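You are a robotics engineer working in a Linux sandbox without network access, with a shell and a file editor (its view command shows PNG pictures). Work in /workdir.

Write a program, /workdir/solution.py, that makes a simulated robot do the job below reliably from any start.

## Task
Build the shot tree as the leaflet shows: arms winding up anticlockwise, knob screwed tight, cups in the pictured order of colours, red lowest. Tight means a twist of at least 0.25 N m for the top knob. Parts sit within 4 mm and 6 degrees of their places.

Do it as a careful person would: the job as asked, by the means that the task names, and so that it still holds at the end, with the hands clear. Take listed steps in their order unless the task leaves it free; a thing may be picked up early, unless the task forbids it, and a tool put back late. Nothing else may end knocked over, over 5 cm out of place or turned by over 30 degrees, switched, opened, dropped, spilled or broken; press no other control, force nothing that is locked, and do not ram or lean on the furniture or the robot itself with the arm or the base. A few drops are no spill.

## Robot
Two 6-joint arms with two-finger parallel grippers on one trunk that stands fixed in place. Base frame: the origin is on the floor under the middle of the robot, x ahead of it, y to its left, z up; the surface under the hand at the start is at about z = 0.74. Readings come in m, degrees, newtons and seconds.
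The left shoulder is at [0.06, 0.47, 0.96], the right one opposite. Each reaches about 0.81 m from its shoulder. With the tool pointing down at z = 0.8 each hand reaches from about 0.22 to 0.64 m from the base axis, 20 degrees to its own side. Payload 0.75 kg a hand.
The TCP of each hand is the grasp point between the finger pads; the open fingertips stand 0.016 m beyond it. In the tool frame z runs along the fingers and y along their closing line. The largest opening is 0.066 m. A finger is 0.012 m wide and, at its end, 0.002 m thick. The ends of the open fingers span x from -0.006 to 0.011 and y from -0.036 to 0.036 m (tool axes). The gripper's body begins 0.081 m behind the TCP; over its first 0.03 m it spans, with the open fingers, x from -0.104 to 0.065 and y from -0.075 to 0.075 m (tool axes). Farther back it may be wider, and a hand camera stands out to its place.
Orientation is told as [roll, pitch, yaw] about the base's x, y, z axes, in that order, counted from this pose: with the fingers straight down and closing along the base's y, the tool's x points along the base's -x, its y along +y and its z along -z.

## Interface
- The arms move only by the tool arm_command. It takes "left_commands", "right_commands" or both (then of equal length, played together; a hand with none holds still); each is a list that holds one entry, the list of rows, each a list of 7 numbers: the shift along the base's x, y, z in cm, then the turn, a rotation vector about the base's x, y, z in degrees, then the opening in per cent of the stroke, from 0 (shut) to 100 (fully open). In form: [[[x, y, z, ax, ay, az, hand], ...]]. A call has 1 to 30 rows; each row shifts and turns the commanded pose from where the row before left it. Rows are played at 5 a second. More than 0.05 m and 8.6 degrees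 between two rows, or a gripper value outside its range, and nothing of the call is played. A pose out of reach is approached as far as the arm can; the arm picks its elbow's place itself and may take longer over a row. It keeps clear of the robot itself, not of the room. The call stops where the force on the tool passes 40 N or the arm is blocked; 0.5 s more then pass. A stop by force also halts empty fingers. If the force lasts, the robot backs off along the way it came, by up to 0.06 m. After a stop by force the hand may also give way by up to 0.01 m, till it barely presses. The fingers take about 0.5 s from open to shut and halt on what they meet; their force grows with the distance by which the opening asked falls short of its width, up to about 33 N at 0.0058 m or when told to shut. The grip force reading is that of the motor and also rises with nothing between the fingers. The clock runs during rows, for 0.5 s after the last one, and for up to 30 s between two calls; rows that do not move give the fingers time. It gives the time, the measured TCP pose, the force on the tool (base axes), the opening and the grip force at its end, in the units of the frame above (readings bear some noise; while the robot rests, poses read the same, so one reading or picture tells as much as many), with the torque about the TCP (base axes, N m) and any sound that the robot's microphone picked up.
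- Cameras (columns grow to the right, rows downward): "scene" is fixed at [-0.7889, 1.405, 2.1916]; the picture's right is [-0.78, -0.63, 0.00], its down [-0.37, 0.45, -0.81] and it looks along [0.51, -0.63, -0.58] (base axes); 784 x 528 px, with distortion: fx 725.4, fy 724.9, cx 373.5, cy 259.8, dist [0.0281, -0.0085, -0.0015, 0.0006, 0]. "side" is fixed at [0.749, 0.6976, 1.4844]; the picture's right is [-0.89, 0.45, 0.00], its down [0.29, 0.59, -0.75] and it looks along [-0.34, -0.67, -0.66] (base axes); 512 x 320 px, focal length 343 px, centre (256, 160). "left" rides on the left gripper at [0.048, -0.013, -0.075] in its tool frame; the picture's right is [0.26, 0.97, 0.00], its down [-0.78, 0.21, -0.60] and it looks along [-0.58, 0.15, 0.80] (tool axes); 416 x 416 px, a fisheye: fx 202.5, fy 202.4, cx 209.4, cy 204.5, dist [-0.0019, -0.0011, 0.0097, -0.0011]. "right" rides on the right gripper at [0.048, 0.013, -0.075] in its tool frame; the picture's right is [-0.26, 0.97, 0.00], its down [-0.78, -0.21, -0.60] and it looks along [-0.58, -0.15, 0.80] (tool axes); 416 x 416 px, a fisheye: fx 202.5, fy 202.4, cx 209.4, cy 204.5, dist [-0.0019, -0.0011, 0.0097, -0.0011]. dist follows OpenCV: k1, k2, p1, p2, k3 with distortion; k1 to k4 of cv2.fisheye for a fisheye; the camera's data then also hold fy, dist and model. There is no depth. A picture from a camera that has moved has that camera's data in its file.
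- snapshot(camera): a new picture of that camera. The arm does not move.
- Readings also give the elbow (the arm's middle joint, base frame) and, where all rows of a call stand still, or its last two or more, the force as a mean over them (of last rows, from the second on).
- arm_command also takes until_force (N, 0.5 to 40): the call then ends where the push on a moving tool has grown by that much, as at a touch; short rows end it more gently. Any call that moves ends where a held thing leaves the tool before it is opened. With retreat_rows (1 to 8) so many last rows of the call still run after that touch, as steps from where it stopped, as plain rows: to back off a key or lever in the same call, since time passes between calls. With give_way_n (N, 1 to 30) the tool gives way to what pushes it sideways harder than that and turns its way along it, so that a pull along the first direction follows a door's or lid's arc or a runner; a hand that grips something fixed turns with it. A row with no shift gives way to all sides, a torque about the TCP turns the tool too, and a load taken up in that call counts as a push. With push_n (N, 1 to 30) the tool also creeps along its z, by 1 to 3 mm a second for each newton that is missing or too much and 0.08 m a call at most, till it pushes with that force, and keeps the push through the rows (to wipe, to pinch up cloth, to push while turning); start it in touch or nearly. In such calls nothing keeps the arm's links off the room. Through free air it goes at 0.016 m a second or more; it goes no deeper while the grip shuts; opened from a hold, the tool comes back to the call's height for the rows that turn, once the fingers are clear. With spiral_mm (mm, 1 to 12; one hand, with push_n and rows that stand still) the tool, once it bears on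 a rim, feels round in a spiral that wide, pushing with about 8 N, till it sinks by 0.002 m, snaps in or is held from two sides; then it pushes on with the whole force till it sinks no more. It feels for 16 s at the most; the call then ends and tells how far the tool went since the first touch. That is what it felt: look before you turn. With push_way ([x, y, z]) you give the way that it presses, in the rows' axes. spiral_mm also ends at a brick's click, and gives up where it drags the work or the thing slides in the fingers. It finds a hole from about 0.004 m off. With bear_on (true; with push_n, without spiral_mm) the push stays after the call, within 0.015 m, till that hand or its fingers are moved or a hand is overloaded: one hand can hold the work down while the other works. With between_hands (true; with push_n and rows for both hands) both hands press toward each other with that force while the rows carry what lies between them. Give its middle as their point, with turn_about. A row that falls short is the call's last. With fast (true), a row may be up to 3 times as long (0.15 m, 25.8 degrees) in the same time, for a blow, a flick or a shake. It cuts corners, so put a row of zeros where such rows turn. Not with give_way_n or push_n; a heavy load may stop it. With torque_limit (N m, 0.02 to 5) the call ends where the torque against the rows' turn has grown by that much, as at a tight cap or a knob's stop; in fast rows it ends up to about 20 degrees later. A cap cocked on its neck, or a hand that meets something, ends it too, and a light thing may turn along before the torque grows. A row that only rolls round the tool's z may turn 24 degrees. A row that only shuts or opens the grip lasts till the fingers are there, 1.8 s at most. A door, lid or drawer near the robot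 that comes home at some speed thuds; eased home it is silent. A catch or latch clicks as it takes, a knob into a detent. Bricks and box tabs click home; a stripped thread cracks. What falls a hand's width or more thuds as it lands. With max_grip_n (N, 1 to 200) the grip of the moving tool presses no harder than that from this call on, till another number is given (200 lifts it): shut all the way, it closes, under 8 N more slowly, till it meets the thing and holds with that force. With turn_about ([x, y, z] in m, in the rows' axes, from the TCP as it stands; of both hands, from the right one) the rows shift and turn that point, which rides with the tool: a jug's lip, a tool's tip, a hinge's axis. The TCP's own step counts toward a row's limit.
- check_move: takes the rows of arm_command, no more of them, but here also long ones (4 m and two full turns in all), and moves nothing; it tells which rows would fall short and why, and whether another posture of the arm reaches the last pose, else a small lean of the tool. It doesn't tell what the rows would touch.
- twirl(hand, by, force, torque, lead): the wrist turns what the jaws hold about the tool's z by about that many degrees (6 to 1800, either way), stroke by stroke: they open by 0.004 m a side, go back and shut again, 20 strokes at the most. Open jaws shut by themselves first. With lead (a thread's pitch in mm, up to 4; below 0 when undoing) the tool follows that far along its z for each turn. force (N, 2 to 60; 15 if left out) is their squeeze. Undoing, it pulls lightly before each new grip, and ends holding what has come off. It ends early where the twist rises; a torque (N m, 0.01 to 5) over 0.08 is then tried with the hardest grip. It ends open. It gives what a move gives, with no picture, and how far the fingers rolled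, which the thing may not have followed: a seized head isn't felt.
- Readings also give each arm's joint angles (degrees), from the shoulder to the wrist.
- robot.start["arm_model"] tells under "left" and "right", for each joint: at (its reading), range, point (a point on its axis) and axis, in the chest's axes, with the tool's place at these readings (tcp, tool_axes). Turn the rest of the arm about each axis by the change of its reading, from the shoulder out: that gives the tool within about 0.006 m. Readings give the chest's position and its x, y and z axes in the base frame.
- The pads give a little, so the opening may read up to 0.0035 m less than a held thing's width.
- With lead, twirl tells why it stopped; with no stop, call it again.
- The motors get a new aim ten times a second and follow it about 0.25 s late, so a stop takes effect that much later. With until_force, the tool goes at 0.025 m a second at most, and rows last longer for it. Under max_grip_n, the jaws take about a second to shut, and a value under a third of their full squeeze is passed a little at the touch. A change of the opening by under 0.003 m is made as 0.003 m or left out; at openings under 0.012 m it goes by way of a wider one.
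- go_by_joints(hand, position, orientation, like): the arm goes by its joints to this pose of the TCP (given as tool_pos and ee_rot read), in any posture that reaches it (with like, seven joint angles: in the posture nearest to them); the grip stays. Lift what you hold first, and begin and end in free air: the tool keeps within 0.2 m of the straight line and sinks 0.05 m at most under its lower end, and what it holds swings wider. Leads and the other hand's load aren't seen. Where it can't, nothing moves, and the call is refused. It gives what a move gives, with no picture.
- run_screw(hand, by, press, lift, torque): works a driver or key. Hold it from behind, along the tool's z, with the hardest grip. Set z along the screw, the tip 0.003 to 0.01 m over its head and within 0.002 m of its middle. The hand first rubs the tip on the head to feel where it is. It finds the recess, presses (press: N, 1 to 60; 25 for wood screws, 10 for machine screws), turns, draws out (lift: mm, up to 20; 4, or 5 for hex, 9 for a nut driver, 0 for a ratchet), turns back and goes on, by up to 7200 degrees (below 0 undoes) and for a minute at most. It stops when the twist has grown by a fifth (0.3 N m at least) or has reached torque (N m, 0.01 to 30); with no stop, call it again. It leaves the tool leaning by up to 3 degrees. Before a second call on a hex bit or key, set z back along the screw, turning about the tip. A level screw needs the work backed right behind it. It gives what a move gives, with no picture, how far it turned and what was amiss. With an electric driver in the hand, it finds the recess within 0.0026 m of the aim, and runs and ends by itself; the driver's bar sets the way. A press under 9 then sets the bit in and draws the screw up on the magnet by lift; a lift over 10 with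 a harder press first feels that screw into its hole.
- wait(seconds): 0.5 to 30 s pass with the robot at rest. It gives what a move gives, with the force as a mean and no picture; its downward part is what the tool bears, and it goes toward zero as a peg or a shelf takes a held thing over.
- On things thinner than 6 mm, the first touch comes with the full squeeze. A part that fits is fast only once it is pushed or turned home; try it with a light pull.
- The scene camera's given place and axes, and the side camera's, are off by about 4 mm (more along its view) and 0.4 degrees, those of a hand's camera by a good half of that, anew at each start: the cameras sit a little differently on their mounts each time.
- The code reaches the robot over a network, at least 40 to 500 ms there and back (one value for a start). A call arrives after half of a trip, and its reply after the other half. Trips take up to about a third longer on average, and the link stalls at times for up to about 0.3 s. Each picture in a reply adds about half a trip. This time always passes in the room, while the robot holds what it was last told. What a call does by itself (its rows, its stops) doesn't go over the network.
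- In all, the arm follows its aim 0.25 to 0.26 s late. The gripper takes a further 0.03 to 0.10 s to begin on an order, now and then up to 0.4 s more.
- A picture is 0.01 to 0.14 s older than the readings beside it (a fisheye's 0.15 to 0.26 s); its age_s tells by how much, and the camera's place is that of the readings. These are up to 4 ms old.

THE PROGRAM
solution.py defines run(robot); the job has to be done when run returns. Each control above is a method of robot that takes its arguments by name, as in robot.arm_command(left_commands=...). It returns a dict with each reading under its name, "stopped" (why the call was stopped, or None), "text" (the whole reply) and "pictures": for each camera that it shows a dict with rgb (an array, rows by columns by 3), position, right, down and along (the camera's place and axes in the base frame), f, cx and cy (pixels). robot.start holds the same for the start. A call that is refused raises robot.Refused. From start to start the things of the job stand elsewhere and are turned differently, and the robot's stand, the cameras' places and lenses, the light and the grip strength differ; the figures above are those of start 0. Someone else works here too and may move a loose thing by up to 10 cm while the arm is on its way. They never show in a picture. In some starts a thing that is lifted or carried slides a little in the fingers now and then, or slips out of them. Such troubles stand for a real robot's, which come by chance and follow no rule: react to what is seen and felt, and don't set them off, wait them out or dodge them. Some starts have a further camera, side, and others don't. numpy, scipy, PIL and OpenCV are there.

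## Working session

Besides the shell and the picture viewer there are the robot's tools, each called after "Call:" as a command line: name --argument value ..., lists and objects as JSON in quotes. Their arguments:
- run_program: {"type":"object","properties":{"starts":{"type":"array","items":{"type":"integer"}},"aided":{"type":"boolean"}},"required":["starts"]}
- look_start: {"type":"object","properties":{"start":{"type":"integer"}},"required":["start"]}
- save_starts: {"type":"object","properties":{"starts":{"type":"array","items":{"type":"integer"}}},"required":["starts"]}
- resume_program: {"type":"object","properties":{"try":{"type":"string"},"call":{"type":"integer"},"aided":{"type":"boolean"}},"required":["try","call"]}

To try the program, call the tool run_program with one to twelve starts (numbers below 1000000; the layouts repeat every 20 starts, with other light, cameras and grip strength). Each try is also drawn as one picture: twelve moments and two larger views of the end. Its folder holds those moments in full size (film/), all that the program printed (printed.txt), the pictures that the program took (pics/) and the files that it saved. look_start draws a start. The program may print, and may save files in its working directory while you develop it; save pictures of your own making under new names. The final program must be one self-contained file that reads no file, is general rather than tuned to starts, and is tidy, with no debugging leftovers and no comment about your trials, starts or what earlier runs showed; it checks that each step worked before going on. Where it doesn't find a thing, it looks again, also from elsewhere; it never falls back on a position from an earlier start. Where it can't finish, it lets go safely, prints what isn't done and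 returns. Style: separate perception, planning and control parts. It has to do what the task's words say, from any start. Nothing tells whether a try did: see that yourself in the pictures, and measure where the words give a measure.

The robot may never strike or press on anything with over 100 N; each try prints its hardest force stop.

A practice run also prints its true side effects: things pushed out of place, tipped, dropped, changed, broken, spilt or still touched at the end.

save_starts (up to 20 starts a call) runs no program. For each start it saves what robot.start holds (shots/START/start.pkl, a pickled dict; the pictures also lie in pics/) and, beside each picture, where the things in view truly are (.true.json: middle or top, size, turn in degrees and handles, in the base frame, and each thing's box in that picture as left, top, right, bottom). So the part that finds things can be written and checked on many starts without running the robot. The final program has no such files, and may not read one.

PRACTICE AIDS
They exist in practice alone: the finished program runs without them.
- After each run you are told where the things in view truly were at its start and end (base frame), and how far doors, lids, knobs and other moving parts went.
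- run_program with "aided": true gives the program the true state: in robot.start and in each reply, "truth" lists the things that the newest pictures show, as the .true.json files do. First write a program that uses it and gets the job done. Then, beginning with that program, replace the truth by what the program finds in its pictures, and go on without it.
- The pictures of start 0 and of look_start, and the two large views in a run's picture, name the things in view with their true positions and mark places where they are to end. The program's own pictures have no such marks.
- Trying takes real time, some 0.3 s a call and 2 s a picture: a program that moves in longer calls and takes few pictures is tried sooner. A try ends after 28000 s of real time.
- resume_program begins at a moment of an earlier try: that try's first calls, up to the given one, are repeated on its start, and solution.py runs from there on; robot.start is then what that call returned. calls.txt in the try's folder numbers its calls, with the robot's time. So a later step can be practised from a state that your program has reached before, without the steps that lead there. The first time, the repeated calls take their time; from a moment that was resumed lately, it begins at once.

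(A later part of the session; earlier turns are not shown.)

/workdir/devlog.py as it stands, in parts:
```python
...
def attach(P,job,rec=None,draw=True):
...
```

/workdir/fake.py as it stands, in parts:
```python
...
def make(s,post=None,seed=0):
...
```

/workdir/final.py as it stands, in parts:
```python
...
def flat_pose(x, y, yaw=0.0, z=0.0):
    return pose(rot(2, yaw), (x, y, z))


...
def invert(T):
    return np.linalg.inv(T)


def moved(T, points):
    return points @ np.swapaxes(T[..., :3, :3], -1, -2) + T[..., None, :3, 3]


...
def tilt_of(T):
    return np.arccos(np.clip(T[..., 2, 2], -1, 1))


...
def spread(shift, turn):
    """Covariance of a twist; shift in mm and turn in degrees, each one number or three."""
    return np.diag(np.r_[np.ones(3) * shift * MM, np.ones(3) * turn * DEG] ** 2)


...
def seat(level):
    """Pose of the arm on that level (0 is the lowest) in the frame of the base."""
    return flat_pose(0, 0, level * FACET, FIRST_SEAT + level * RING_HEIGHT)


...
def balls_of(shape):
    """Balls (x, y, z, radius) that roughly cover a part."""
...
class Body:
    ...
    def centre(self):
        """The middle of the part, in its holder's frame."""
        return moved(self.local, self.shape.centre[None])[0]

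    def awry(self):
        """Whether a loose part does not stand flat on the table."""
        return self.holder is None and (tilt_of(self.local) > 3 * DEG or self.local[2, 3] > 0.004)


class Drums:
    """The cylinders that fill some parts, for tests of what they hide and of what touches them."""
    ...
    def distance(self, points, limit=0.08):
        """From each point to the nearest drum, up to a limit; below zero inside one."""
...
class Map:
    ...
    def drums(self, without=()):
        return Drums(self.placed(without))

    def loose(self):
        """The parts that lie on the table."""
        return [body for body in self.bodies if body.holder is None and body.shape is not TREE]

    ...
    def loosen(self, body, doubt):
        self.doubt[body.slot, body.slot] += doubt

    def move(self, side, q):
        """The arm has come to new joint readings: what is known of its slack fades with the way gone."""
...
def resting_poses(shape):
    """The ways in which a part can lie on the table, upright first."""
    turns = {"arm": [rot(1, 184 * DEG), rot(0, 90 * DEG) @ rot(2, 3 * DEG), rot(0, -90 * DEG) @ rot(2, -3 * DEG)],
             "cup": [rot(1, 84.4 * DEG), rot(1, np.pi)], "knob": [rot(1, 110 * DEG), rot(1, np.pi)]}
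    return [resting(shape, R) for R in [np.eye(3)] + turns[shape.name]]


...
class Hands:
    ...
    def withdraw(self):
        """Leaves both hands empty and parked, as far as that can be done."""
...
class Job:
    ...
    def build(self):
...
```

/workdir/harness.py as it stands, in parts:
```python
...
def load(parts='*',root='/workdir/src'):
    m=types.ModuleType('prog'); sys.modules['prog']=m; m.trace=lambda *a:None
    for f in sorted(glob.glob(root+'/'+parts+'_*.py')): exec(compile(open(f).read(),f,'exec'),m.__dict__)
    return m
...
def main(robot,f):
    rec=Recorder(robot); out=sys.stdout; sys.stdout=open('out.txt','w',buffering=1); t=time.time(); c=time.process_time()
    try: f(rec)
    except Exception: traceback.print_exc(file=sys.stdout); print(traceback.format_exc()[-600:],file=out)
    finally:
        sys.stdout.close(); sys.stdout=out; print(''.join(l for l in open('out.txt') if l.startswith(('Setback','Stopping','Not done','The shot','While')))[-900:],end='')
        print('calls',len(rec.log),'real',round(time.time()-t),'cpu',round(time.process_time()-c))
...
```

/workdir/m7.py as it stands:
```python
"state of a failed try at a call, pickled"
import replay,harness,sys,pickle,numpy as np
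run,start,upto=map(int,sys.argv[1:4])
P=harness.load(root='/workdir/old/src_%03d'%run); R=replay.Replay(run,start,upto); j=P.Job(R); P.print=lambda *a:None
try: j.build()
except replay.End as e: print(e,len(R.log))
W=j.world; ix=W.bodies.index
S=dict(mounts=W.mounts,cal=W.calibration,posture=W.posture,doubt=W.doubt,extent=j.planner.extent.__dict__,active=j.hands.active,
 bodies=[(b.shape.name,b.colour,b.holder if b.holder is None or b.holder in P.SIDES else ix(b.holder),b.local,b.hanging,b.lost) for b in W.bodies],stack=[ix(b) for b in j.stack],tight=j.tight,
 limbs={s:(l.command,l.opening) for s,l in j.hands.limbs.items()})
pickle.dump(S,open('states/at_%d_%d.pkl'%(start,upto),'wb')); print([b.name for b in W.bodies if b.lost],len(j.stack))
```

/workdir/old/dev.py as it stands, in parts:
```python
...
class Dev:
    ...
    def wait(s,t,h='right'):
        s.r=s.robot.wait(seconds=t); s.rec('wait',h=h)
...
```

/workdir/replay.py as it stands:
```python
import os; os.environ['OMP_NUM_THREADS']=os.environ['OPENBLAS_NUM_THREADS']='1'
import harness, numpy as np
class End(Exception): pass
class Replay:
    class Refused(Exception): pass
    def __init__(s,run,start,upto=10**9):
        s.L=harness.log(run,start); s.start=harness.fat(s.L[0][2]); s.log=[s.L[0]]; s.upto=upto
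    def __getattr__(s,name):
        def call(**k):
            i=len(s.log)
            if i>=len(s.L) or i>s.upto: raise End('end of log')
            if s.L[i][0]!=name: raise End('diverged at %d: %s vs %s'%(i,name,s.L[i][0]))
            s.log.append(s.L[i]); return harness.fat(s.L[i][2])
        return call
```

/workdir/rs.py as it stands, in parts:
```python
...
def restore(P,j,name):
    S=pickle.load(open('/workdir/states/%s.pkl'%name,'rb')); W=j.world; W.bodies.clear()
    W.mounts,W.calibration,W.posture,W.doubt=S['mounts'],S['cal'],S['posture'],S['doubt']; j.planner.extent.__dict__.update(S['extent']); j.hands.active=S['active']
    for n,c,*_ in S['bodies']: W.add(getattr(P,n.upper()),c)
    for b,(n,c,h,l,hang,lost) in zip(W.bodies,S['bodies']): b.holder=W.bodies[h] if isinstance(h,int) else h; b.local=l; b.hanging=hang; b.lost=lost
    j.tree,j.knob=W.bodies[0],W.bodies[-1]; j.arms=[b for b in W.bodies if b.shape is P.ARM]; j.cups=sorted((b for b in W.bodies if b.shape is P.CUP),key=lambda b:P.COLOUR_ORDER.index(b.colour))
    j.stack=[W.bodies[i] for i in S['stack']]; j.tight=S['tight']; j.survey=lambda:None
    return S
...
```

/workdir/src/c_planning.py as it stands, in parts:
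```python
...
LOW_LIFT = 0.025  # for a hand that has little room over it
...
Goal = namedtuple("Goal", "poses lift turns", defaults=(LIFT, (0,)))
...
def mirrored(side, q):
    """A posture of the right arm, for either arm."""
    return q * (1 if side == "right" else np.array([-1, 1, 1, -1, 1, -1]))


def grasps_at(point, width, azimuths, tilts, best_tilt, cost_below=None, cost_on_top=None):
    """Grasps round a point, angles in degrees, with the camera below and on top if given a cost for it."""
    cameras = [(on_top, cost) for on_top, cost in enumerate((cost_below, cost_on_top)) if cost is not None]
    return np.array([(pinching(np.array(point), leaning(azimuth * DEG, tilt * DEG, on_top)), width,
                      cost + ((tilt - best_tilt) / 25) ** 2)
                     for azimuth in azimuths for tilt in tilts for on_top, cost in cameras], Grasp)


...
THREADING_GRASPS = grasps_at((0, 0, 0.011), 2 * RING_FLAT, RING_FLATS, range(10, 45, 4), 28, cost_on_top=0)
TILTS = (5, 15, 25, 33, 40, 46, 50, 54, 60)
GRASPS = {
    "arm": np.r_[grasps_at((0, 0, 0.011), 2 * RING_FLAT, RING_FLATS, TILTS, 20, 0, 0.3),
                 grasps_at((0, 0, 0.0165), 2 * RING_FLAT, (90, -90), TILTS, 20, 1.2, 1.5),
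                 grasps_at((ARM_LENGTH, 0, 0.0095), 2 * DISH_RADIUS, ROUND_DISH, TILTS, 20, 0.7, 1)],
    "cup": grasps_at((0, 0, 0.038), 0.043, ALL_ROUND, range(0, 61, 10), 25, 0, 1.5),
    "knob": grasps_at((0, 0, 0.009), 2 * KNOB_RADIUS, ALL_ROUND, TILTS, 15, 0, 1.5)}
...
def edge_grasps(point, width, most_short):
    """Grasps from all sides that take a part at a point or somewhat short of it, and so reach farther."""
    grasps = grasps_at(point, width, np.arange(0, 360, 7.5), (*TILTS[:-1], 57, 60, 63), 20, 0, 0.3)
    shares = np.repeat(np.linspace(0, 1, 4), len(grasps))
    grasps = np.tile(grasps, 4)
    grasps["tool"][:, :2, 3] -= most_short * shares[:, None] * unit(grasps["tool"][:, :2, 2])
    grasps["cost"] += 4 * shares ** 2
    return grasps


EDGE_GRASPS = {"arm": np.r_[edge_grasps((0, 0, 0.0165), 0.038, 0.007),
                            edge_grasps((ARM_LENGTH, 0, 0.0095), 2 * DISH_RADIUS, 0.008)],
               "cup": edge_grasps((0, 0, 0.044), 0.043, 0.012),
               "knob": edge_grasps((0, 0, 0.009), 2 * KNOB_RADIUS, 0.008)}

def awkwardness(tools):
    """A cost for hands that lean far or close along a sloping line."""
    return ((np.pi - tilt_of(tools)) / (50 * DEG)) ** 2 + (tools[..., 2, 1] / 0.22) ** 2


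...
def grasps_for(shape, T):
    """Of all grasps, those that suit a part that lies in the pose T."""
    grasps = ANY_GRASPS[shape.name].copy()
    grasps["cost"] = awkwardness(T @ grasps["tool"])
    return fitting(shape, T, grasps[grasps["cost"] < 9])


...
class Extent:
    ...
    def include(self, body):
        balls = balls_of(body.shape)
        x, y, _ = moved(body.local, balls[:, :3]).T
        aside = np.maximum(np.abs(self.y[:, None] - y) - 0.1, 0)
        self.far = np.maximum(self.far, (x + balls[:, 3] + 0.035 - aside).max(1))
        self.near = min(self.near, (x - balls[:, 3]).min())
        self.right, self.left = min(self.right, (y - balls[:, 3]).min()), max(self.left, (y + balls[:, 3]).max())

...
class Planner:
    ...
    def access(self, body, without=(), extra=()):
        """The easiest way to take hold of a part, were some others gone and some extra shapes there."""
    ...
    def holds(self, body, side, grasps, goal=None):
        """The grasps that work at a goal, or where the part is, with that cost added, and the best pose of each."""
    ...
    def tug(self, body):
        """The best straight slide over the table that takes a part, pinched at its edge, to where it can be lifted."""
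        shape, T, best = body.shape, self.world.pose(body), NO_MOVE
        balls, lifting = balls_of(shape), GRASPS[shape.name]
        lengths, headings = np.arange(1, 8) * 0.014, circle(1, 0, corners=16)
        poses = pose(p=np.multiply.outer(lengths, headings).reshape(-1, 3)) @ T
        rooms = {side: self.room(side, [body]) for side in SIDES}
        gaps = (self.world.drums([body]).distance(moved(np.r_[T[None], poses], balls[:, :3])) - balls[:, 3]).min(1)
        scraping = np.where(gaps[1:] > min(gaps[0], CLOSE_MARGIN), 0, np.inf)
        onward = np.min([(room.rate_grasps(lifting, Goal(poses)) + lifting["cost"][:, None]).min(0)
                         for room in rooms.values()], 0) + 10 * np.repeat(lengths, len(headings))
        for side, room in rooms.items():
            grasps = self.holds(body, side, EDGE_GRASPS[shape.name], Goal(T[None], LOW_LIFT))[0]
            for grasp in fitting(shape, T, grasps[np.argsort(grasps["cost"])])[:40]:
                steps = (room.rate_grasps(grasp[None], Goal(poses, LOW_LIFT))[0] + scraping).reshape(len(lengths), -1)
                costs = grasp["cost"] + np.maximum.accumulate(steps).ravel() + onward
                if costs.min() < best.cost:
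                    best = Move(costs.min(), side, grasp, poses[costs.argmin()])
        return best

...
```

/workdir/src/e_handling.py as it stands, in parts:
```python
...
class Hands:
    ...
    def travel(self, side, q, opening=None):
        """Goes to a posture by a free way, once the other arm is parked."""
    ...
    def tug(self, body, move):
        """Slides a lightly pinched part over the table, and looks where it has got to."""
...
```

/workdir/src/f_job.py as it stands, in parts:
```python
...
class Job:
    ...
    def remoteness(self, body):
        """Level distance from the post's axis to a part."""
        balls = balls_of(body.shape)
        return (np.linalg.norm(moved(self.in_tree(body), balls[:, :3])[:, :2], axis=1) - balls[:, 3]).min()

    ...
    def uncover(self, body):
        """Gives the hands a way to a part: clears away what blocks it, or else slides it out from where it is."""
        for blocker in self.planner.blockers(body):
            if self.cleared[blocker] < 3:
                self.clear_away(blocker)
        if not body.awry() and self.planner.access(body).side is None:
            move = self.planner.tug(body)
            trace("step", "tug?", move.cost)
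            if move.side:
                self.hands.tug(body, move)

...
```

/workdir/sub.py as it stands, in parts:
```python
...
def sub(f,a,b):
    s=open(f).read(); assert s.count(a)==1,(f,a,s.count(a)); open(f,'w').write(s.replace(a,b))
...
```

```bash
cd /workdir && cp final.py solution.py; cat fake.py; cat dev_tug.py; cat m6.py; cat sub.py; grep -n "=====\|slipped\|TROUBLE" runs/052_start1406/out.txt | head -14
```

```text
"kinematic stand-in: the map is the truth; tests flow and planning"
import os; os.environ['OMP_NUM_THREADS']=os.environ['OPENBLAS_NUM_THREADS']='1'
import harness,sys,json,time,pickle,numpy as np,devlog,traceback
from scipy.spatial.transform import Rotation as Rot
P=harness.load(); D=P.DEG; P.print=lambda *a:None
def layout(s):
    T={}
    for c in ['scene','side','left','right']:
        try: th=json.load(open(f'shots/{s}/pics/000_{c}.true.json'))['things']
        except FileNotFoundError: continue
        for t in th: T[tuple(t['centre'])]=t
    return [(t['name'],P.flat_pose(*t['centre'][:2],t['yaw']*D)@P.flat_pose(-0.0515*('arm' in t['name']),0)) for t in T.values()]
KNOWN={4:((.415,-.06),(.489,-.197)),6:((.465,-.01),(.336,-.091)),7:((.465,-.11),(.323,-.182)),8:((.465,-.01),(.334,-.06)),9:((.415,-.06),(.439,.156)),10:((.465,-.01),(.306,-.076)),11:((.515,-.11),(.702,-.223)),12:((.465,-.11),(.33,-.135)),13:((.465,-.01),(.335,.203)),14:((.465,-.01),(.307,.025))}
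class Fake:
    class Refused(Exception): pass
    def __init__(s):
        s.start=pickle.load(open('shots/0/start.pkl','rb')); s.r=dict(s.start); s.log=[0]; s.width=0.036; s.strokes=0; s.rows=0
        s.C={}
        for h in P.SIDES: q=P.inverse(h,P.tool_reading(h,s.r)); s.C[h]=P.forward(h,q-P.JOINT_SAG*P.gravity_levers(h,q))[2]
    def arm_command(s,**k):
        h='left' if 'left_commands' in k else 'right'; rows=k[h+'_commands'][0]; C=C0=s.C[h]; s.log.append(0); s.rows+=len(rows)+3
        for row in rows:
            assert np.linalg.norm(row[:3])<=5 and np.linalg.norm(row[3:6])<=8.6 and 0<=row[6]<=100
            C=P.pose(Rot.from_rotvec(np.array(row[3:6])*D).as_matrix()@C[:3,:3],C[:3,3]+np.array(row[:3])/100)
        s.C[h]=C; q=c=P.inverse(h,C)
        for _ in range(3): q=c+P.JOINT_SAG*P.gravity_levers(h,q)
        T=P.forward(h,q)[2]; r=s.r=dict(s.r,stopped=None); j=s.job
        r[h+'_tool_pos']=T[:3,3]+[0,0,0.74]; r[h+'_ee_rot']=Rot.from_matrix(T[:3,:3]@P.FINGERS_DOWN.T).as_euler('xyz',degrees=True)
        r[h+'_grip_width']=rows[-1][6]/100*0.066 or s.width-0.001
        r[h+'_ft_torque']=[0,0,0.6*(j.knob.holder is j.tree and j.knob.local[2,3]<0.2017)]
        return r
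def make(s,post=None,seed=0):
    R=Fake(); j=P.Job(R); R.job=j; W=j.world; H=j.hands; rng=np.random.default_rng(s+100*seed); lay=layout(s)
    j.tree=W.add(P.TREE,'dark')
    for n,T in lay:
        b=W.add(P.ARM,'gold') if 'arm' in n else W.add(P.CUP,n.split()[0]); b.local=T
    j.knob=W.add(P.KNOB,'dark'); dr=W.drums([j.tree,j.knob])
    if post is None:
        c=np.array([(0.465,-0.01,0.005),(0.415,-0.06,0.005),(0.465,-0.11,0.005),(0.515,-0.11,0.005),(0.465,-0.06,0.005),(0.415,-0.01,0.005)]); post=KNOWN[s][0] if s in KNOWN else c[dr.distance(c,0.2).argmax()][:2]
    j.tree.local=P.flat_pose(*post); dr=W.drums([j.knob])
    while 1:
        c=np.array([rng.uniform(0.28,0.66),rng.uniform(-0.45,0.45),0.005])
        if dr.distance(c[None])[0]>0.045 and np.linalg.norm(c[:2]-post)>0.15: j.knob.local=P.flat_pose(*c[:2]); break
    if s in KNOWN and not seed: j.knob.local=P.flat_pose(*KNOWN[s][1])
    if seed: j.tree.local=P.flat_pose(*rng.normal(0,0.005,2))@j.tree.local@P.flat_pose(0,0,rng.normal(0,0.02))
    if seed:
        for h in P.SIDES: W.calibration[h][0]=rng.normal(0,[.8,.3,.3,2.5,1.5,2.5])*D
    j.arms=[b for b in W.bodies if b.shape is P.ARM]; j.cups=sorted((b for b in W.bodies if b.shape is P.CUP),key=lambda b:P.COLOUR_ORDER.index(b.colour))
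    def survey():
        for h,L in H.limbs.items(): L.travel([P.mirrored(h,P.PARK)]); W.move(h,L.q)
        for b in W.bodies: j.planner.extent.include(b)
        j.tree.local=j.tree.local@P.flat_pose(0,0,j.planner.tree_turn(j.tree,j.cups))
    def look(side):
        for b in W.bodies: b.seen=True
    reach=H.reach
    def myreach(body,side,grasp,*a): R.width=float(grasp['width']); return reach(body,side,grasp,*a)
    j.survey=survey; H.look=look; H.reach=myreach
    return R,j
if __name__=='__main__':
  for s in eval(sys.argv[1]):
    R,j=make(s%20,seed=s//20); t=time.process_time(); out=[]
    if len(j.world.bodies)<18: print(s,'incomplete'); continue
    def trace(kind,*a):
        if kind=='step':
            if a[0]=='reach': out.append('%s%s%.1f'%(a[1].split()[0][:3],a[2][0].upper(),a[3]['cost']))
            elif a[0]=='put down': out.append('>')
            elif a[0]=='arc': out.append('arc%d'%a[1])
            elif a[0]=='TROUBLE': out.append('\n  !!%s!!'%a[1])
    P.trace=trace
    if len(sys.argv)>2: devlog.attach(P,j,R,False)
    j.build(); j.hands.withdraw()
    if j.to_do(): out.append('FAILED')
    print(s,j.tree.local[:2,3],round(P.yaw_of(j.tree.local)/D),'calls',len(R.log),'cpu %d'%(time.process_time()-t),' '.join(out),flush=True)
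"from 043_start1217 call 250"
import os; os.environ['OMP_NUM_THREADS']=os.environ['OPENBLAS_NUM_THREADS']='1'
import sys; sys.path.insert(0,'/workdir')
import harness, devlog, cv2, numpy as np, rs
cv2.setNumThreads(1)
P=harness.load()
def job(robot):
    pics={s:robot.snapshot(camera=s)['pictures'][s] for s in P.SIDES}
    robot.start=dict(robot.wait(seconds=0.5),pictures=pics)
    j=P.Job(robot); S=rs.restore(P,j,'at_1217_250')
    for s,l in j.hands.limbs.items(): l.command,l.opening=S['limbs'][s]
    devlog.attach(P,j,robot)
    to_do=j.to_do; j.to_do=lambda:[s for s in to_do() if s[0].startswith('arm')]; j.inspect=lambda:[]
    j.build(); j.hands.withdraw(); print('The shot',[n for n,_ in j.to_do()])
def run(robot): harness.main(robot,job)
from m3 import *
res={}
for r in fails[int(sys.argv[1])::int(sys.argv[2])]:
    R,j,b=restore(r); W=j.world; t=time.process_time(); out=[]
    def trace(kind,*a):
        if kind=='step':
            if a[0]=='tug?': out.append('tug%.1f'%a[1])
            elif a[0]=='TROUBLE': out.append('!!%s!!'%a[1])
    P.trace=trace
    try:
        j.uncover(b); j.hands.bring(b,*j.task_for(b)) if len(j.stack)==8 or r[2]=='arm' else j.clear_away(b); ok=True
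    except P.Trouble as e: ok=False; out.append(str(e))
    k=(r[2],'far' if np.isinf(r[5]['free']) else 'tree'); res.setdefault(k,[]).append(ok)
    if not ok and out[0]!='tuginf' or not ok and k[1]=='tree': print(r[:4],k,'d %.3f near %.3f'%(r[5]['d'],r[5]['near']),out,'%.1fs'%(time.process_time()-t))
for k,v in res.items(): print(k,sum(v),len(v))
A,B,C,Dd,E,F=['/workdir/src/'+n+'.py' for n in ('a_geometry','b_perception','c_planning','d_control','e_handling','f_job')]
def sub(f,a,b):
    s=open(f).read(); assert s.count(a)==1,(f,a,s.count(a)); open(f,'w').write(s.replace(a,b))
def cut(f,a,b,new):
    "replace from the start of a up to (not including) b"
    s=open(f).read(); assert s.count(a)==1,(f,a,s.count(a)); i=s.index(a); j=s.index(b,i+1) if b else len(s); open(f,'w').write(s[:i]+new+s[j:])
9:c42 ===== arm 1 on the post
58:c78 ===== arm 2 on the post
63:c82 TROUBLE the arm is not where it was
71:c87 ===== arm 2 on the post
123:c124 ===== arm 3 on the post
184:c167 ===== arm 4 on the post
231:c200 ===== arm 5 on the post
266:c222 ===== arm 6 on the post
309:c249 ===== arm 7 on the post
352:c276 ===== arm 8 on the post
406:c313 ===== knob on the stud
427:c330 ===== knob tight
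659:c547 ===== red cup in its dish
686:c568 ===== orange cup in its dish
```

```bash
cd /workdir && ls runs/051_start1406/pics/*.png | sed 's/.*\///' | tr '\n' ' '; echo; cat runs/051_start1406/pics/312_right.json | head -c 900; ls states
```

```text
000_left.png 000_right.png 000_scene.png 000_side.png 006_right.png 009_right.png 011_right.png 015_right.png 018_right.png 020_right.png 023_right.png 025_right.png 031_left.png 034_left.png 036_left.png 040_left.png 043_left.png 045_left.png 048_left.png 050_left.png 053_left.png 055_left.png 059_left.png 061_left.png 064_left.png 066_left.png 069_left.png 073_left.png 076_left.png 078_left.png 080_left.png 082_left.png 085_left.png 087_left.png 094_right.png 097_right.png 100_right.png 104_right.png 106_right.png 108_right.png 111_right.png 113_right.png 115_right.png 121_left.png 123_left.png 126_left.png 129_left.png 131_left.png 133_left.png 135_left.png 137_left.png 140_left.png 146_right.png 148_right.png 151_right.png 153_right.png 155_right.png 158_right.png 160_right.png 162_right.png 165_right.png 167_right.png 169_right.png 172_right.png 174_right.png 180_right.png 182_right.png 185_right.png 187_right.png 189_right.png 191_right.png 194_right.png 196_right.png 198_right.png 200_right.png 202_right.png 209_left.png 211_left.png 214_left.png 221_left.png 223_left.png 225_left.png 228_left.png 230_left.png 233_left.png 236_left.png 238_left.png 240_left.png 243_left.png 246_left.png 248_left.png 250_left.png 252_left.png 255_left.png 257_left.png 259_left.png 261_left.png 264_left.png 270_right.png 272_right.png 274_right.png 278_right.png 280_right.png 285_right.png 288_right.png 290_right.png 292_right.png 295_right.png 297_right.png 299_right.png 301_right.png 303_right.png 306_right.png 308_right.png 310_right.png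 312_right.png 
{"position": [0.4662, -0.017, 1.0047], "right": [0.9822, -0.1714, -0.0779], "down": [-0.1672, -0.9842, 0.0585], "along": [-0.0867, -0.0445, -0.9953], "f": 202.5, "cx": 209.4, "cy": 204.5, "fy": 202.4, "dist": [-0.0019, -0.0011, 0.0097, -0.0011], "model": "fisheye", "age_s": 0.217}31_405.pkl
31_407.pkl
31_417.pkl
32_500.pkl
32_501.pkl
32_502.pkl
32_508.pkl
32_510.pkl
32_512.pkl
32_514.pkl
32_516.pkl
at_1211_52.pkl
at_1217_250.pkl
q2.pkl
syn_107.pkl
syn_110.pkl
syn_117.pkl
syn_28.pkl
syn_4.pkl
syn_73.pkl
syn_81.pkl
syn_82.pkl
syn_91.pkl
syn_93.pkl
y9_17.pkl
y9_26.pkl
y9_36.pkl
y9_5.pkl
```

```bash
cd /workdir && python3 - <<'E'
import cv2,numpy as np
n=['209_left','211_left','214_left','221_left','223_left','225_left','228_left','230_left','233_left','270_right','274_right','278_right']
t=[]
for k in n:
    im=cv2.imread(f'runs/051_start1406/pics/{k}.png'); cv2.putText(im,k,(5,20),0,0.6,(0,255,255),2); t.append(im)
cv2.imwrite('m_1406.png',np.vstack([np.hstack(t[i:i+4]) for i in (0,4,8)]))
E
cat m3.py; sed -n 1,60p m2.py 2>/dev/null | head -50
```

```text
import fake,pickle,numpy as np,glob,sys,itertools,time
P=fake.P; D=P.DEG
rows=sum((pickle.load(open(f,'rb')) for f in sorted(glob.glob('m1?.pkl'))),[])
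def restore(r):
    s=r[5]; R,j=fake.make(r[0]%20,seed=r[0]//20); W=j.world
    for b,(n,c,h,l,hang) in zip(W.bodies,s['bodies']): b.holder=None if h is None else W.bodies[h]; b.local=l.copy(); b.hanging=hang
    j.stack=[W.bodies[i] for i in s['stack']]; j.tight=s['tight']; j.planner.extent.__dict__.update(s['extent']); W.calibration=s['cal']
    for h,L in j.hands.limbs.items(): L.travel([P.mirrored(h,P.PARK)]); W.move(h,L.q)
    j.survey=lambda:None
    return R,j,W.bodies[s['i']]
d=lambda c:min(np.hypot(*(c[:2]-P.SHOULDER[s][:2])) for s in P.SIDES)
fails=[r for r in rows if np.isinf(r[4])]
if __name__=='__main__':
  pts=np.vstack([P.circle(0.021,0.014,P.ARM_LENGTH,12),P.circle(0.016,0.021,0,8)])
  G=np.concatenate([P.grasps_at(p+[0,0,0.002],0,P.ALL_ROUND,(25,40,46,50,54,58,62),20,0,0.3) for p in pts]); print(len(G))
  n=ok=0
  for r in fails:
    if r[2]!='arm': continue
    R,j,b=restore(r); W=j.world; t=time.process_time()
    best=min((j.planner.room(s,W.loose()).rate(b.local@G['tool'],0.0,0.02).min(),s) for s in P.SIDES)
    n+=1; ok+=np.isfinite(best[0])
    print(r[0],r[1],'stack',r[3],'ring %.3f dish %.3f near %.3f'%(d(b.local[:3,3]),d((b.local@P.IN_DISH)[:3,3]),r[5]['near']),'%.1f'%best[0],best[1],'%.1fs'%(time.process_time()-t))
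  print(ok,n)
import pickle,numpy as np,glob
rows=sum((pickle.load(open(f,'rb')) for f in sorted(glob.glob('m1?.pkl'))),[])
print(len(rows),'fail %.2f%%'%(100*np.mean([np.isinf(r[4]) for r in rows])))
for lo,hi in ((0,1),(1,3),(3,6),(6,10),(10,30)):
    print(lo,hi,'%.2f%%'%(100*np.mean([np.isinf(r[4]) for r in rows if lo<r[1]<=hi])))
for r in rows:
    if np.isinf(r[4]): s=r[5]; print(r[0],r[1],r[2],'stack',r[3],'free %.1f d %.3f near %.3f'%(s['free'],s['d'],s['near']),s['c'][:2].round(3))
```

View /workdir/m_1406.png

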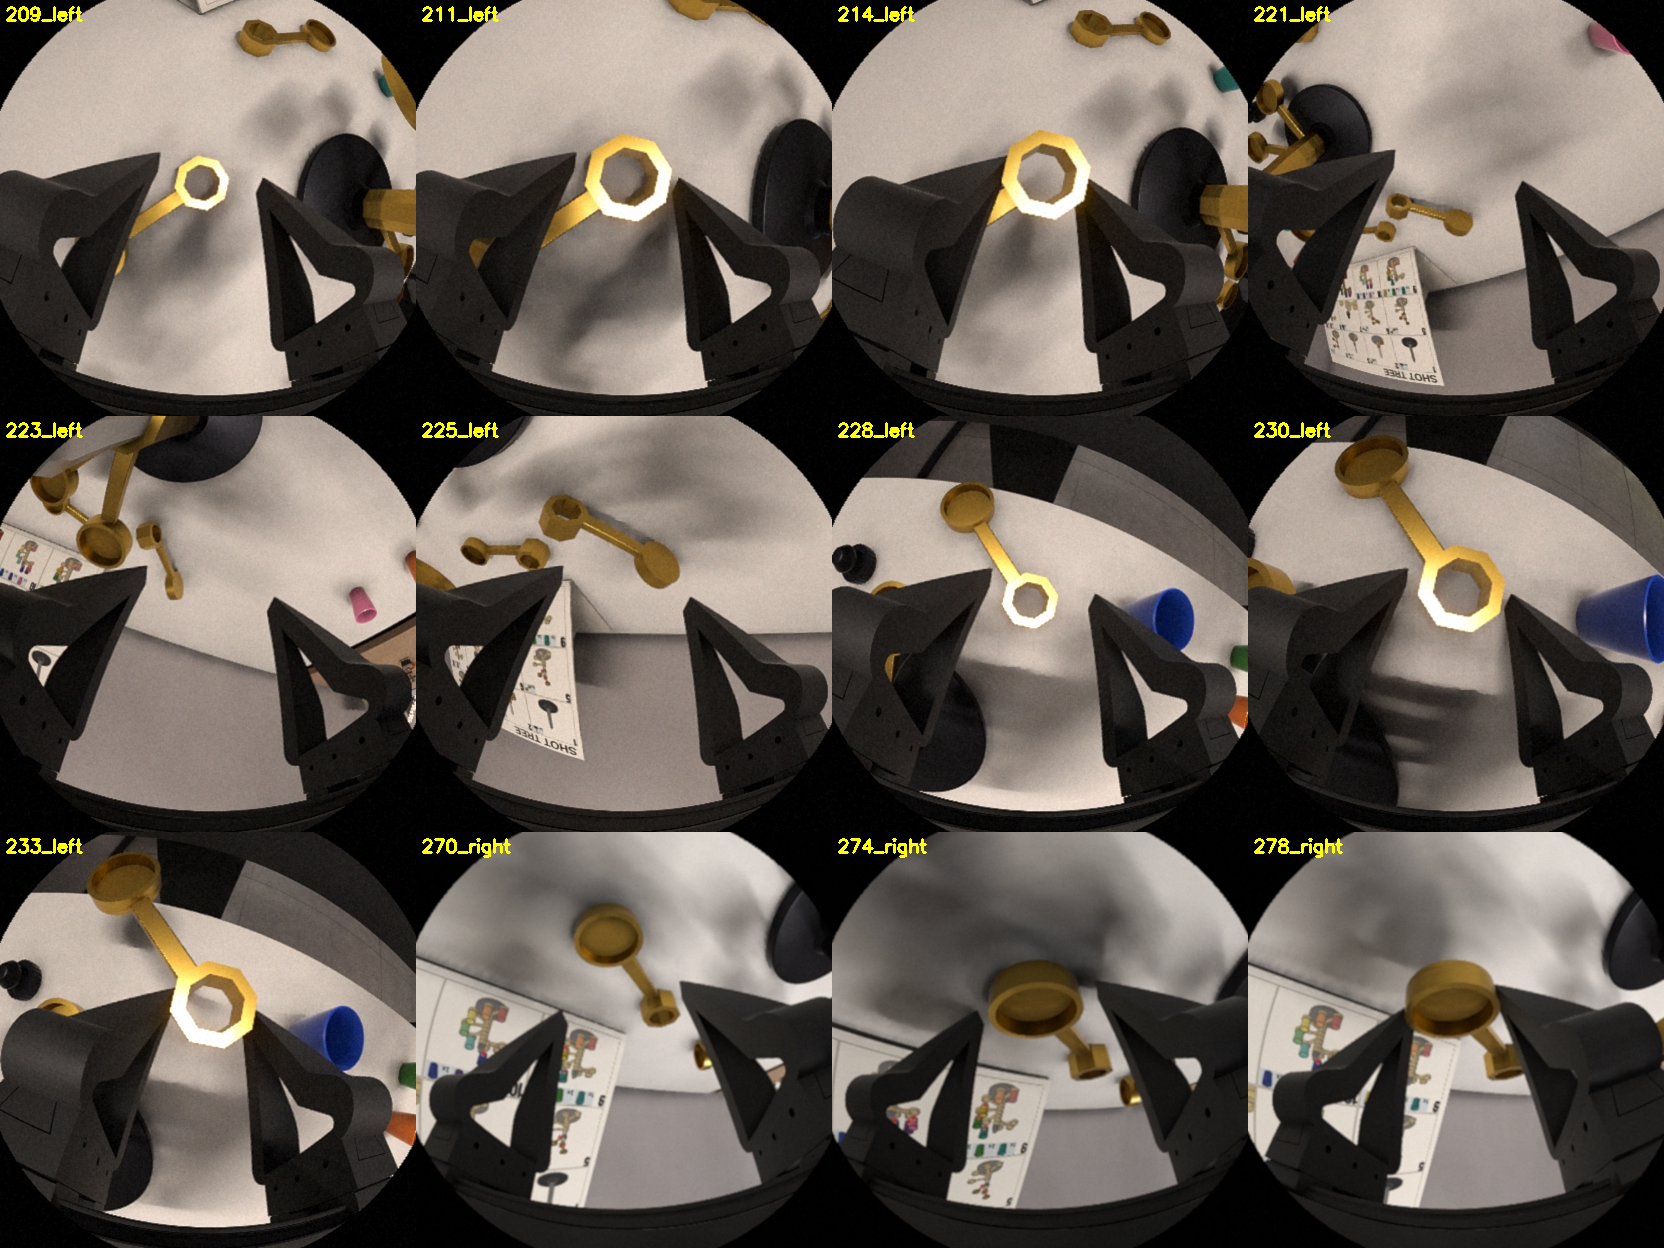

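```bash
cd /workdir && grep -n "def tug" -A22 src/c_planning.py && grep -n "def tug" -A20 src/e_handling.py && grep -n "def uncover" -A14 src/f_job.py && cat > p52.py <<'E'
from sub import *
sub(C,'''def awkwardness(tools):''','''def level_pinches(shape, T):
    """Grasps from all sides that shut along a level line on opposite faces of a part that lies in the pose T."""
    part, steps = Drums([(shape, T)]), np.arange(-30, 31) * MM
    found = [np.zeros(0, Grasp)]
    for middle, azimuth, up in itertools.product(part.middle, np.arange(0, 360, 7.5), (0, 0.004, 0.008, 0.011)):
        line = middle + up * UP + np.outer(steps, rot(2, azimuth * DEG)[:, 1])
        gaps = part.distance(line)
        inside = np.flatnonzero(gaps < 0)
        if gaps.min() > -0.003 or min(gaps[0], gaps[-1]) < 0.004:
            continue
        first, last = inside[0] - 1, inside[-1] + 1
        squareness = min(gaps[first - 1] - gaps[first], gaps[last + 1] - gaps[last]) / MM
        if squareness > np.cos(32 * DEG):
            cost = 30 * (1 - squareness)
            found.append(grasps_at((line[first] + line[last]) / 2, len(inside) * MM, [azimuth], REACHING_TILTS, 20,
                                   cost, cost + 0.3))
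    grasps = np.concatenate(found)
    grasps["tool"] = invert(T) @ grasps["tool"]
    return grasps


def awkwardness(tools):''')
sub(C,'''(*TILTS[:-1], 57, 60, 63), 20, 0, 0.3)''','''REACHING_TILTS, 20, 0, 0.3)''')
sub(C,'''TILTS = (5, 15, 25, 33, 40, 46, 50, 54, 60)
''','''TILTS = (5, 15, 25, 33, 40, 46, 50, 54, 60)
REACHING_TILTS = (*TILTS[:-1], 57, 60, 63)
''')
sub(C,'''        balls, lifting = balls_of(shape), GRASPS[shape.name]
''','''        balls, lifting, pinching_ways = balls_of(shape), GRASPS[shape.name], EDGE_GRASPS[shape.name]
        if body.awry():
            lifting, pinching_ways = grasps_for(shape, T), level_pinches(shape, T)
''')
sub(C,'''self.holds(body, side, EDGE_GRASPS[shape.name], Goal(T[None], LOW_LIFT))[0]''','''self.holds(body, side, pinching_ways, Goal(T[None], LOW_LIFT))[0]''')
sub(F,'''        if not body.awry() and self.planner.access(body).side is None:''','''        if self.planner.access(body).side is None:''')
E
python3 p52.py
cat > n1.py <<'E'
"fallen arms: how often is there no rescue, and does a tug exist"
import fake,pickle,numpy as np,sys,time
P=fake.P; D=P.DEG
def scene(s,k):
    rng=np.random.default_rng(1000*s+k); R,j=fake.make(s,seed=1); W=j.world
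    if len(W.bodies)<18: return None
    j.survey=lambda:None
    for h,L in j.hands.limbs.items(): L.travel([P.mirrored(h,P.PARK)]); W.move(h,L.q)
    for b in W.bodies: j.planner.extent.include(b)
    j.tree.local=j.tree.local@P.flat_pose(0,0,rng.choice([90,135,180])*D)
    n=rng.integers(0,8); arms=sorted(j.arms,key=lambda b:j.remoteness(b)+rng.normal(0,0.03))
    for l,b in enumerate(arms[:n]): b.holder=j.tree; b.local=P.seat(l); j.stack.append(b)
    b=arms[n]; c0=b.centre(); post=j.tree.local[:3,3]
    for _ in range(100):
        c=c0+rng.uniform(0,1)*(post-c0)+rng.normal(0,0.045,3); rest=P.resting_poses(P.ARM)[rng.choice([1,1,2,3])]
        T=P.flat_pose(*c[:2],rng.uniform(0,6.3))@P.flat_pose(-0.05*np.sign(rest[0,0]),0)@rest
        B=P.balls_of(P.ARM)
        if (W.drums([b]).distance(P.moved(T,B[:,:3]))-B[:,3]).min()>0.001 and c[0]>0.27: break
    b.local=T; j.planner.extent.include(b)
    return R,j,b
if __name__=='__main__':
  for s in eval(sys.argv[1]):
    for k in range(int(sys.argv[2])):
        x=scene(s,k)
        if x is None: break
        R,j,b=x; W=j.world; t=time.process_time()
        a=j.planner.access(b,W.loose())
        if a.side: print(s,k,'ok',flush=True); continue
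        for o in W.loose():
            if o is not b and np.linalg.norm(o.centre()-b.centre())<0.16: o.local=P.flat_pose(2,2)
        m=j.planner.tug(b)
        print(s,k,'NO stack',len(j.stack),'c',(b.centre()-j.tree.local[:3,3]).round(3),'up %.1f'%b.local[2,2],'tug %.1f'%m.cost,m.side,'%.1fs'%(time.process_time()-t),flush=True)
E
(timeout 200 python3 n1.py "range(0,20,2)" 25 > n1a.txt 2>&1 &) ; timeout 200 python3 n1.py "range(1,20,2)" 25 > n1b.txt 2>&1; sleep 5; cat n1a.txt n1b.txt | grep -c ok;  cat n1a.txt n1b.txt | grep -v ok
```

```text
420:    def tug(self, body):
421-        """The best straight slide over the table that takes a part, pinched at its edge, to where it can be lifted."""
422-        shape, T, best = body.shape, self.world.pose(body), NO_MOVE
423-        balls, lifting = balls_of(shape), GRASPS[shape.name]
424-        lengths, headings = np.arange(1, 8) * 0.014, circle(1, 0, corners=16)
425-        poses = pose(p=np.multiply.outer(lengths, headings).reshape(-1, 3)) @ T
426-        rooms = {side: self.room(side, [body]) for side in SIDES}
427-        gaps = (self.world.drums([body]).distance(moved(np.r_[T[None], poses], balls[:, :3])) - balls[:, 3]).min(1)
428-        scraping = np.where(gaps[1:] > min(gaps[0], CLOSE_MARGIN), 0, np.inf)
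429-        onward = np.min([(room.rate_grasps(lifting, Goal(poses)) + lifting["cost"][:, None]).min(0)
430-                         for room in rooms.values()], 0) + 10 * np.repeat(lengths, len(headings))
431-        for side, room in rooms.items():
432-            grasps = self.holds(body, side, EDGE_GRASPS[shape.name], Goal(T[None], LOW_LIFT))[0]
433-            for grasp in fitting(shape, T, grasps[np.argsort(grasps["cost"])])[:40]:
434-                steps = (room.rate_grasps(grasp[None], Goal(poses, LOW_LIFT))[0] + scraping).reshape(len(lengths), -1)
435-                costs = grasp["cost"] + np.maximum.accumulate(steps).ravel() + onward
436-                if costs.min() < best.cost:
437-                    best = Move(costs.min(), side, grasp, poses[costs.argmin()])
438-        return best
439-
440-    def tree_turn(self, tree, cups):
441-        """Which facet of the post to give the lowest arm so that the cups are easiest to set."""
442-        def cost(T):
213:    def tug(self, body, move):
214-        """Slides a lightly pinched part over the table, and looks where it has got to."""
215-        _, side, grasp, T = move
216-        limb = self.limbs[side]
217-        self.reach(body, side, grasp, LOW_LIFT)
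218-        limb.grip(0, SQUEEZE["tug"])
219-        trace("step", "tug", limb.width, self.world.pose(body)[:2, 3] * 1000, T[:2, 3] * 1000)
220-        body.lost = True
221-        if limb.width < 0.6 * grasp["width"]:
222-            raise Trouble(f"missed the {body.name}")
223-        self.glide(side, raised(T, 0.003) @ grasp["tool"], pace=0.008, touching=True)
224-        self.let_go(body, side, T, 2 * ON_TABLE)
225-        self.rise_if_free(side, LOW_LIFT)
226-        self.look(side)
227-        body.lost |= not body.seen
228-        self.find_lost()
229-
230-    def bring(self, body, grasps, goal):
231-        """Gets a part into a hand that can take it to a goal, by way of the table if need be. Gives that move."""
232-        for stops in range(3):
233-            move = self.planner.direct(body, grasps, goal)
152:    def uncover(self, body):
153-        """Gives the hands a way to a part: clears away what blocks it, or else slides it out from where it is."""
154-        for blocker in self.planner.blockers(body):
155-            if self.cleared[blocker] < 3:
156-                self.clear_away(blocker)
157-        if not body.awry() and self.planner.access(body).side is None:
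158-            move = self.planner.tug(body)
159-            trace("step", "tug?", move.cost)
160-            if move.side:
161-                self.hands.tug(body, move)
162-
163-    def make_room(self):
164-        """Clears away the parts that the tree would grow into or shut in."""
165-        for body in self.world.loose():
166-            too_near = body.shape is not ARM and self.remoteness(body) < CROWN
485
0 18 NO stack 3 c [ 0.2  -0.    0.02] up 0.0 tug 3.9 right 0.7s
10 21 NO stack 1 c [0.16 0.04 0.02] up 0.0 tug 5.5 left 0.9s
12 24 NO stack 3 c [ 0.22 -0.08  0.02] up 0.0 tug 1.4 right 0.8s
14 21 NO stack 5 c [0.1  0.   0.02] up -1.0 tug 4.4 left 1.3s
16 3 NO stack 5 c [ 0.24 -0.    0.02] up -1.0 tug 4.5 right 0.9s
16 19 NO stack 2 c [0.15 0.07 0.02] up 0.0 tug 2.2 right 0.8s
18 1 NO stack 2 c [0.13 0.07 0.02] up 0.0 tug 10.1 right 0.5s
18 2 NO stack 4 c [0.19 0.16 0.02] up -1.0 tug inf None 0.6s
18 8 NO stack 3 c [0.12 0.16 0.02] up 0.0 tug 2.1 left 1.2s
1 1 NO stack 4 c [ 0.13 -0.07  0.02] up -1.0 tug 3.5 right 0.8s
7 5 NO stack 1 c [ 0.19 -0.02  0.02] up 0.0 tug 1.8 right 0.8s
9 7 NO stack 6 c [0.25 0.04 0.02] up 0.0 tug inf None 0.5s
9 24 NO stack 6 c [ 0.12 -0.09  0.02] up 0.0 tug 1.3 right 1.0s
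11 24 NO stack 4 c [0.15 0.01 0.02] up 0.0 tug inf None 0.6s
19 8 NO stack 6 c [0.08 0.14 0.02] up 0.0 tug 1.2 left 1.0s
```

```bash
cd /workdir && timeout 300 python3 m7.py 52 1406 277 && cat > dev_tug2.py <<'E'
"from 051_start1406 call 277"
import os; os.environ['OMP_NUM_THREADS']=os.environ['OPENBLAS_NUM_THREADS']='1'
import sys; sys.path.insert(0,'/workdir')
import harness, devlog, cv2, numpy as np, rs
cv2.setNumThreads(1)
P=harness.load()
def job(robot):
    pics={s:robot.snapshot(camera=s)['pictures'][s] for s in P.SIDES}
    robot.start=dict(robot.wait(seconds=0.5),pictures=pics)
    j=P.Job(robot); S=rs.restore(P,j,'at_1406_277'); W=j.world
    for s,l in j.hands.limbs.items(): W.move(s,l.q)
    b=[a for a in j.arms if a not in j.stack][0]; b.holder=None; b.local=P.flat_pose(0.6,0.05); b.lost=True
    for a in j.stack: W.put(a,P.seat(j.stack.index(a)),P.SEATED,j.tree)
    W.loosen(j.tree,P.spread((1,1,0),(0,0,1)))
    devlog.attach(P,j,robot)
    to_do=j.to_do; j.to_do=lambda:[s for s in to_do() if s[0].startswith('arm')]; j.inspect=lambda:[]
    j.build(); j.hands.withdraw(); print('The shot',[n for n,_ in j.to_do()])
def run(robot): harness.main(robot,job)
E
cat > n2.py <<'E'
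import fake,rs,numpy as np
P=fake.P; D=P.DEG
R,j=fake.make(0); rs.restore(P,j,'at_1406_277'); W=j.world
print([(b.name,b.centre().round(3)) for b in W.loose() if b.shape is not P.CUP],len(j.stack),[a.hanging for a in j.stack])
b=[a for a in j.arms if a not in j.stack][0]
for k in (2,3):
    b.local=P.flat_pose(0.659,0.049,41*D)@P.flat_pose(-0.0515,0)@P.resting_poses(P.ARM)[k]; j.planner.extent.include(b)
    m=j.planner.tug(b); print(k,j.planner.access(b).cost,m.cost,m.side)
    if m.side: T=b.local@m.grasp['tool']; print(P.moved(m.grasp['tool'],P.PINCH[None])*1000,m.grasp['width'],'tilt',180-P.tilt_of(T)/D,'az',np.arctan2(T[1,2],T[0,2])/D,T[2,0],(m.pose-b.local)[:2,3])
E
python3 n2.py
```

```text
end of log 278
[] 7
[('arm', array([ 0.64, -0.1 ,  0.01])), ('knob', array([ 0.34, -0.09,  0.01]))] 7 [0.0, 0.0, 0.0, 0.0, 0.0, 0.0, 0.0]
2 inf 16.821069756347484 left
[[98.58 10.98  7.  ]] 0.041 tilt 63.0 az -45.000000000000014 -0.8910065241883678 [-0.07  0.07]
3 inf 13.461971564797285 left
[[ 98.58 -10.98   7.  ]] 0.041 tilt 50.0 az -45.000000000000014 -0.766044443118978 [-0.06  0.06]
```

```bash
cd /workdir && cp dev_tug2.py solution.py && cp -r src old/src_053
```

```text
(no output)
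```

Call:
resume_program --try "051_start1406" --call 277

```text
start 1406: the program ran to its end; ended at 697 s after 75 calls; force stops 0; side effects: none; picture: runs/053_start1406/film.png
truly, at the start (base frame, m): tree arm middle [0.365, 0.28, 0.75], turned -179.0 degrees; red shot cup middle [0.617, -0.356, 0.768], turned 123.0 degrees; tree arm middle [0.312, -0.252, 0.75], turned -67.0 degrees; orange shot cup middle [0.392, 0.383, 0.768], turned -112.0 degrees; tree arm middle [0.297, 0.035, 0.75], turned -132.0 degrees; yellow shot cup middle [0.491, -0.407, 0.768], turned 173.0 degrees; tree arm middle [0.414, -0.261, 0.75], turned 96.0 degrees; green shot cup middle [0.318, 0.388, 0.768], turned 67.0 degrees; tree arm middle [0.499, 0.168, 0.75], turned 78.0 degrees; teal shot cup middle [0.508, -0.215, 0.768], turned 9.0 degrees; tree arm middle [0.529, -0.285, 0.75], turned 0.0 degrees; blue shot cup middle [0.32, 0.169, 0.768], turned -136.0 degrees; tree arm middle [0.61, 0.14, 0.75], turned 76.0 degrees; purple shot cup middle [0.331, -0.383, 0.768], turned 116.0 degrees; tree arm middle [0.643, -0.106, 0.75], turned -111.0 degrees; pink shot cup middle [0.523, 0.373, 0.768], turned -130.0 degrees
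truly, at the end (base frame, m): tree arm middle [0.466, -0.061, 0.826], turned -89.0 degrees; red shot cup middle [0.617, -0.356, 0.768], turned 123.0 degrees; tree arm middle [0.517, -0.009, 0.868], turned 1.0 degrees; orange shot cup middle [0.392, 0.383, 0.768], turned -112.0 degrees; tree arm middle [0.501, 0.027, 0.889], turned 45.0 degrees; yellow shot cup middle [0.491, -0.407, 0.768], turned 173.0 degrees; tree arm middle [0.429, -0.047, 0.805], turned -134.0 degrees; green shot cup middle [0.318, 0.388, 0.768], turned 67.0 degrees; tree arm middle [0.414, -0.01, 0.785], turned -180.0 degrees; teal shot cup middle [0.508, -0.215, 0.768], turned 9.0 degrees; tree arm middle [0.502, -0.046, 0.847], turned -44.0 degrees; blue shot cup middle [0.32, 0.169, 0.768], turned -136.0 degrees; tree arm middle [0.429, 0.027, 0.93], turned 135.0 degrees; purple shot cup middle [0.331, -0.383, 0.768], turned 116.0 degrees; tree arm middle [0.465, 0.042, 0.91], turned 90.0 degrees; pink shot cup middle [0.523, 0.373, 0.768], turned -130.0 degrees
The shot []
calls 76 real 132 cpu 12
```

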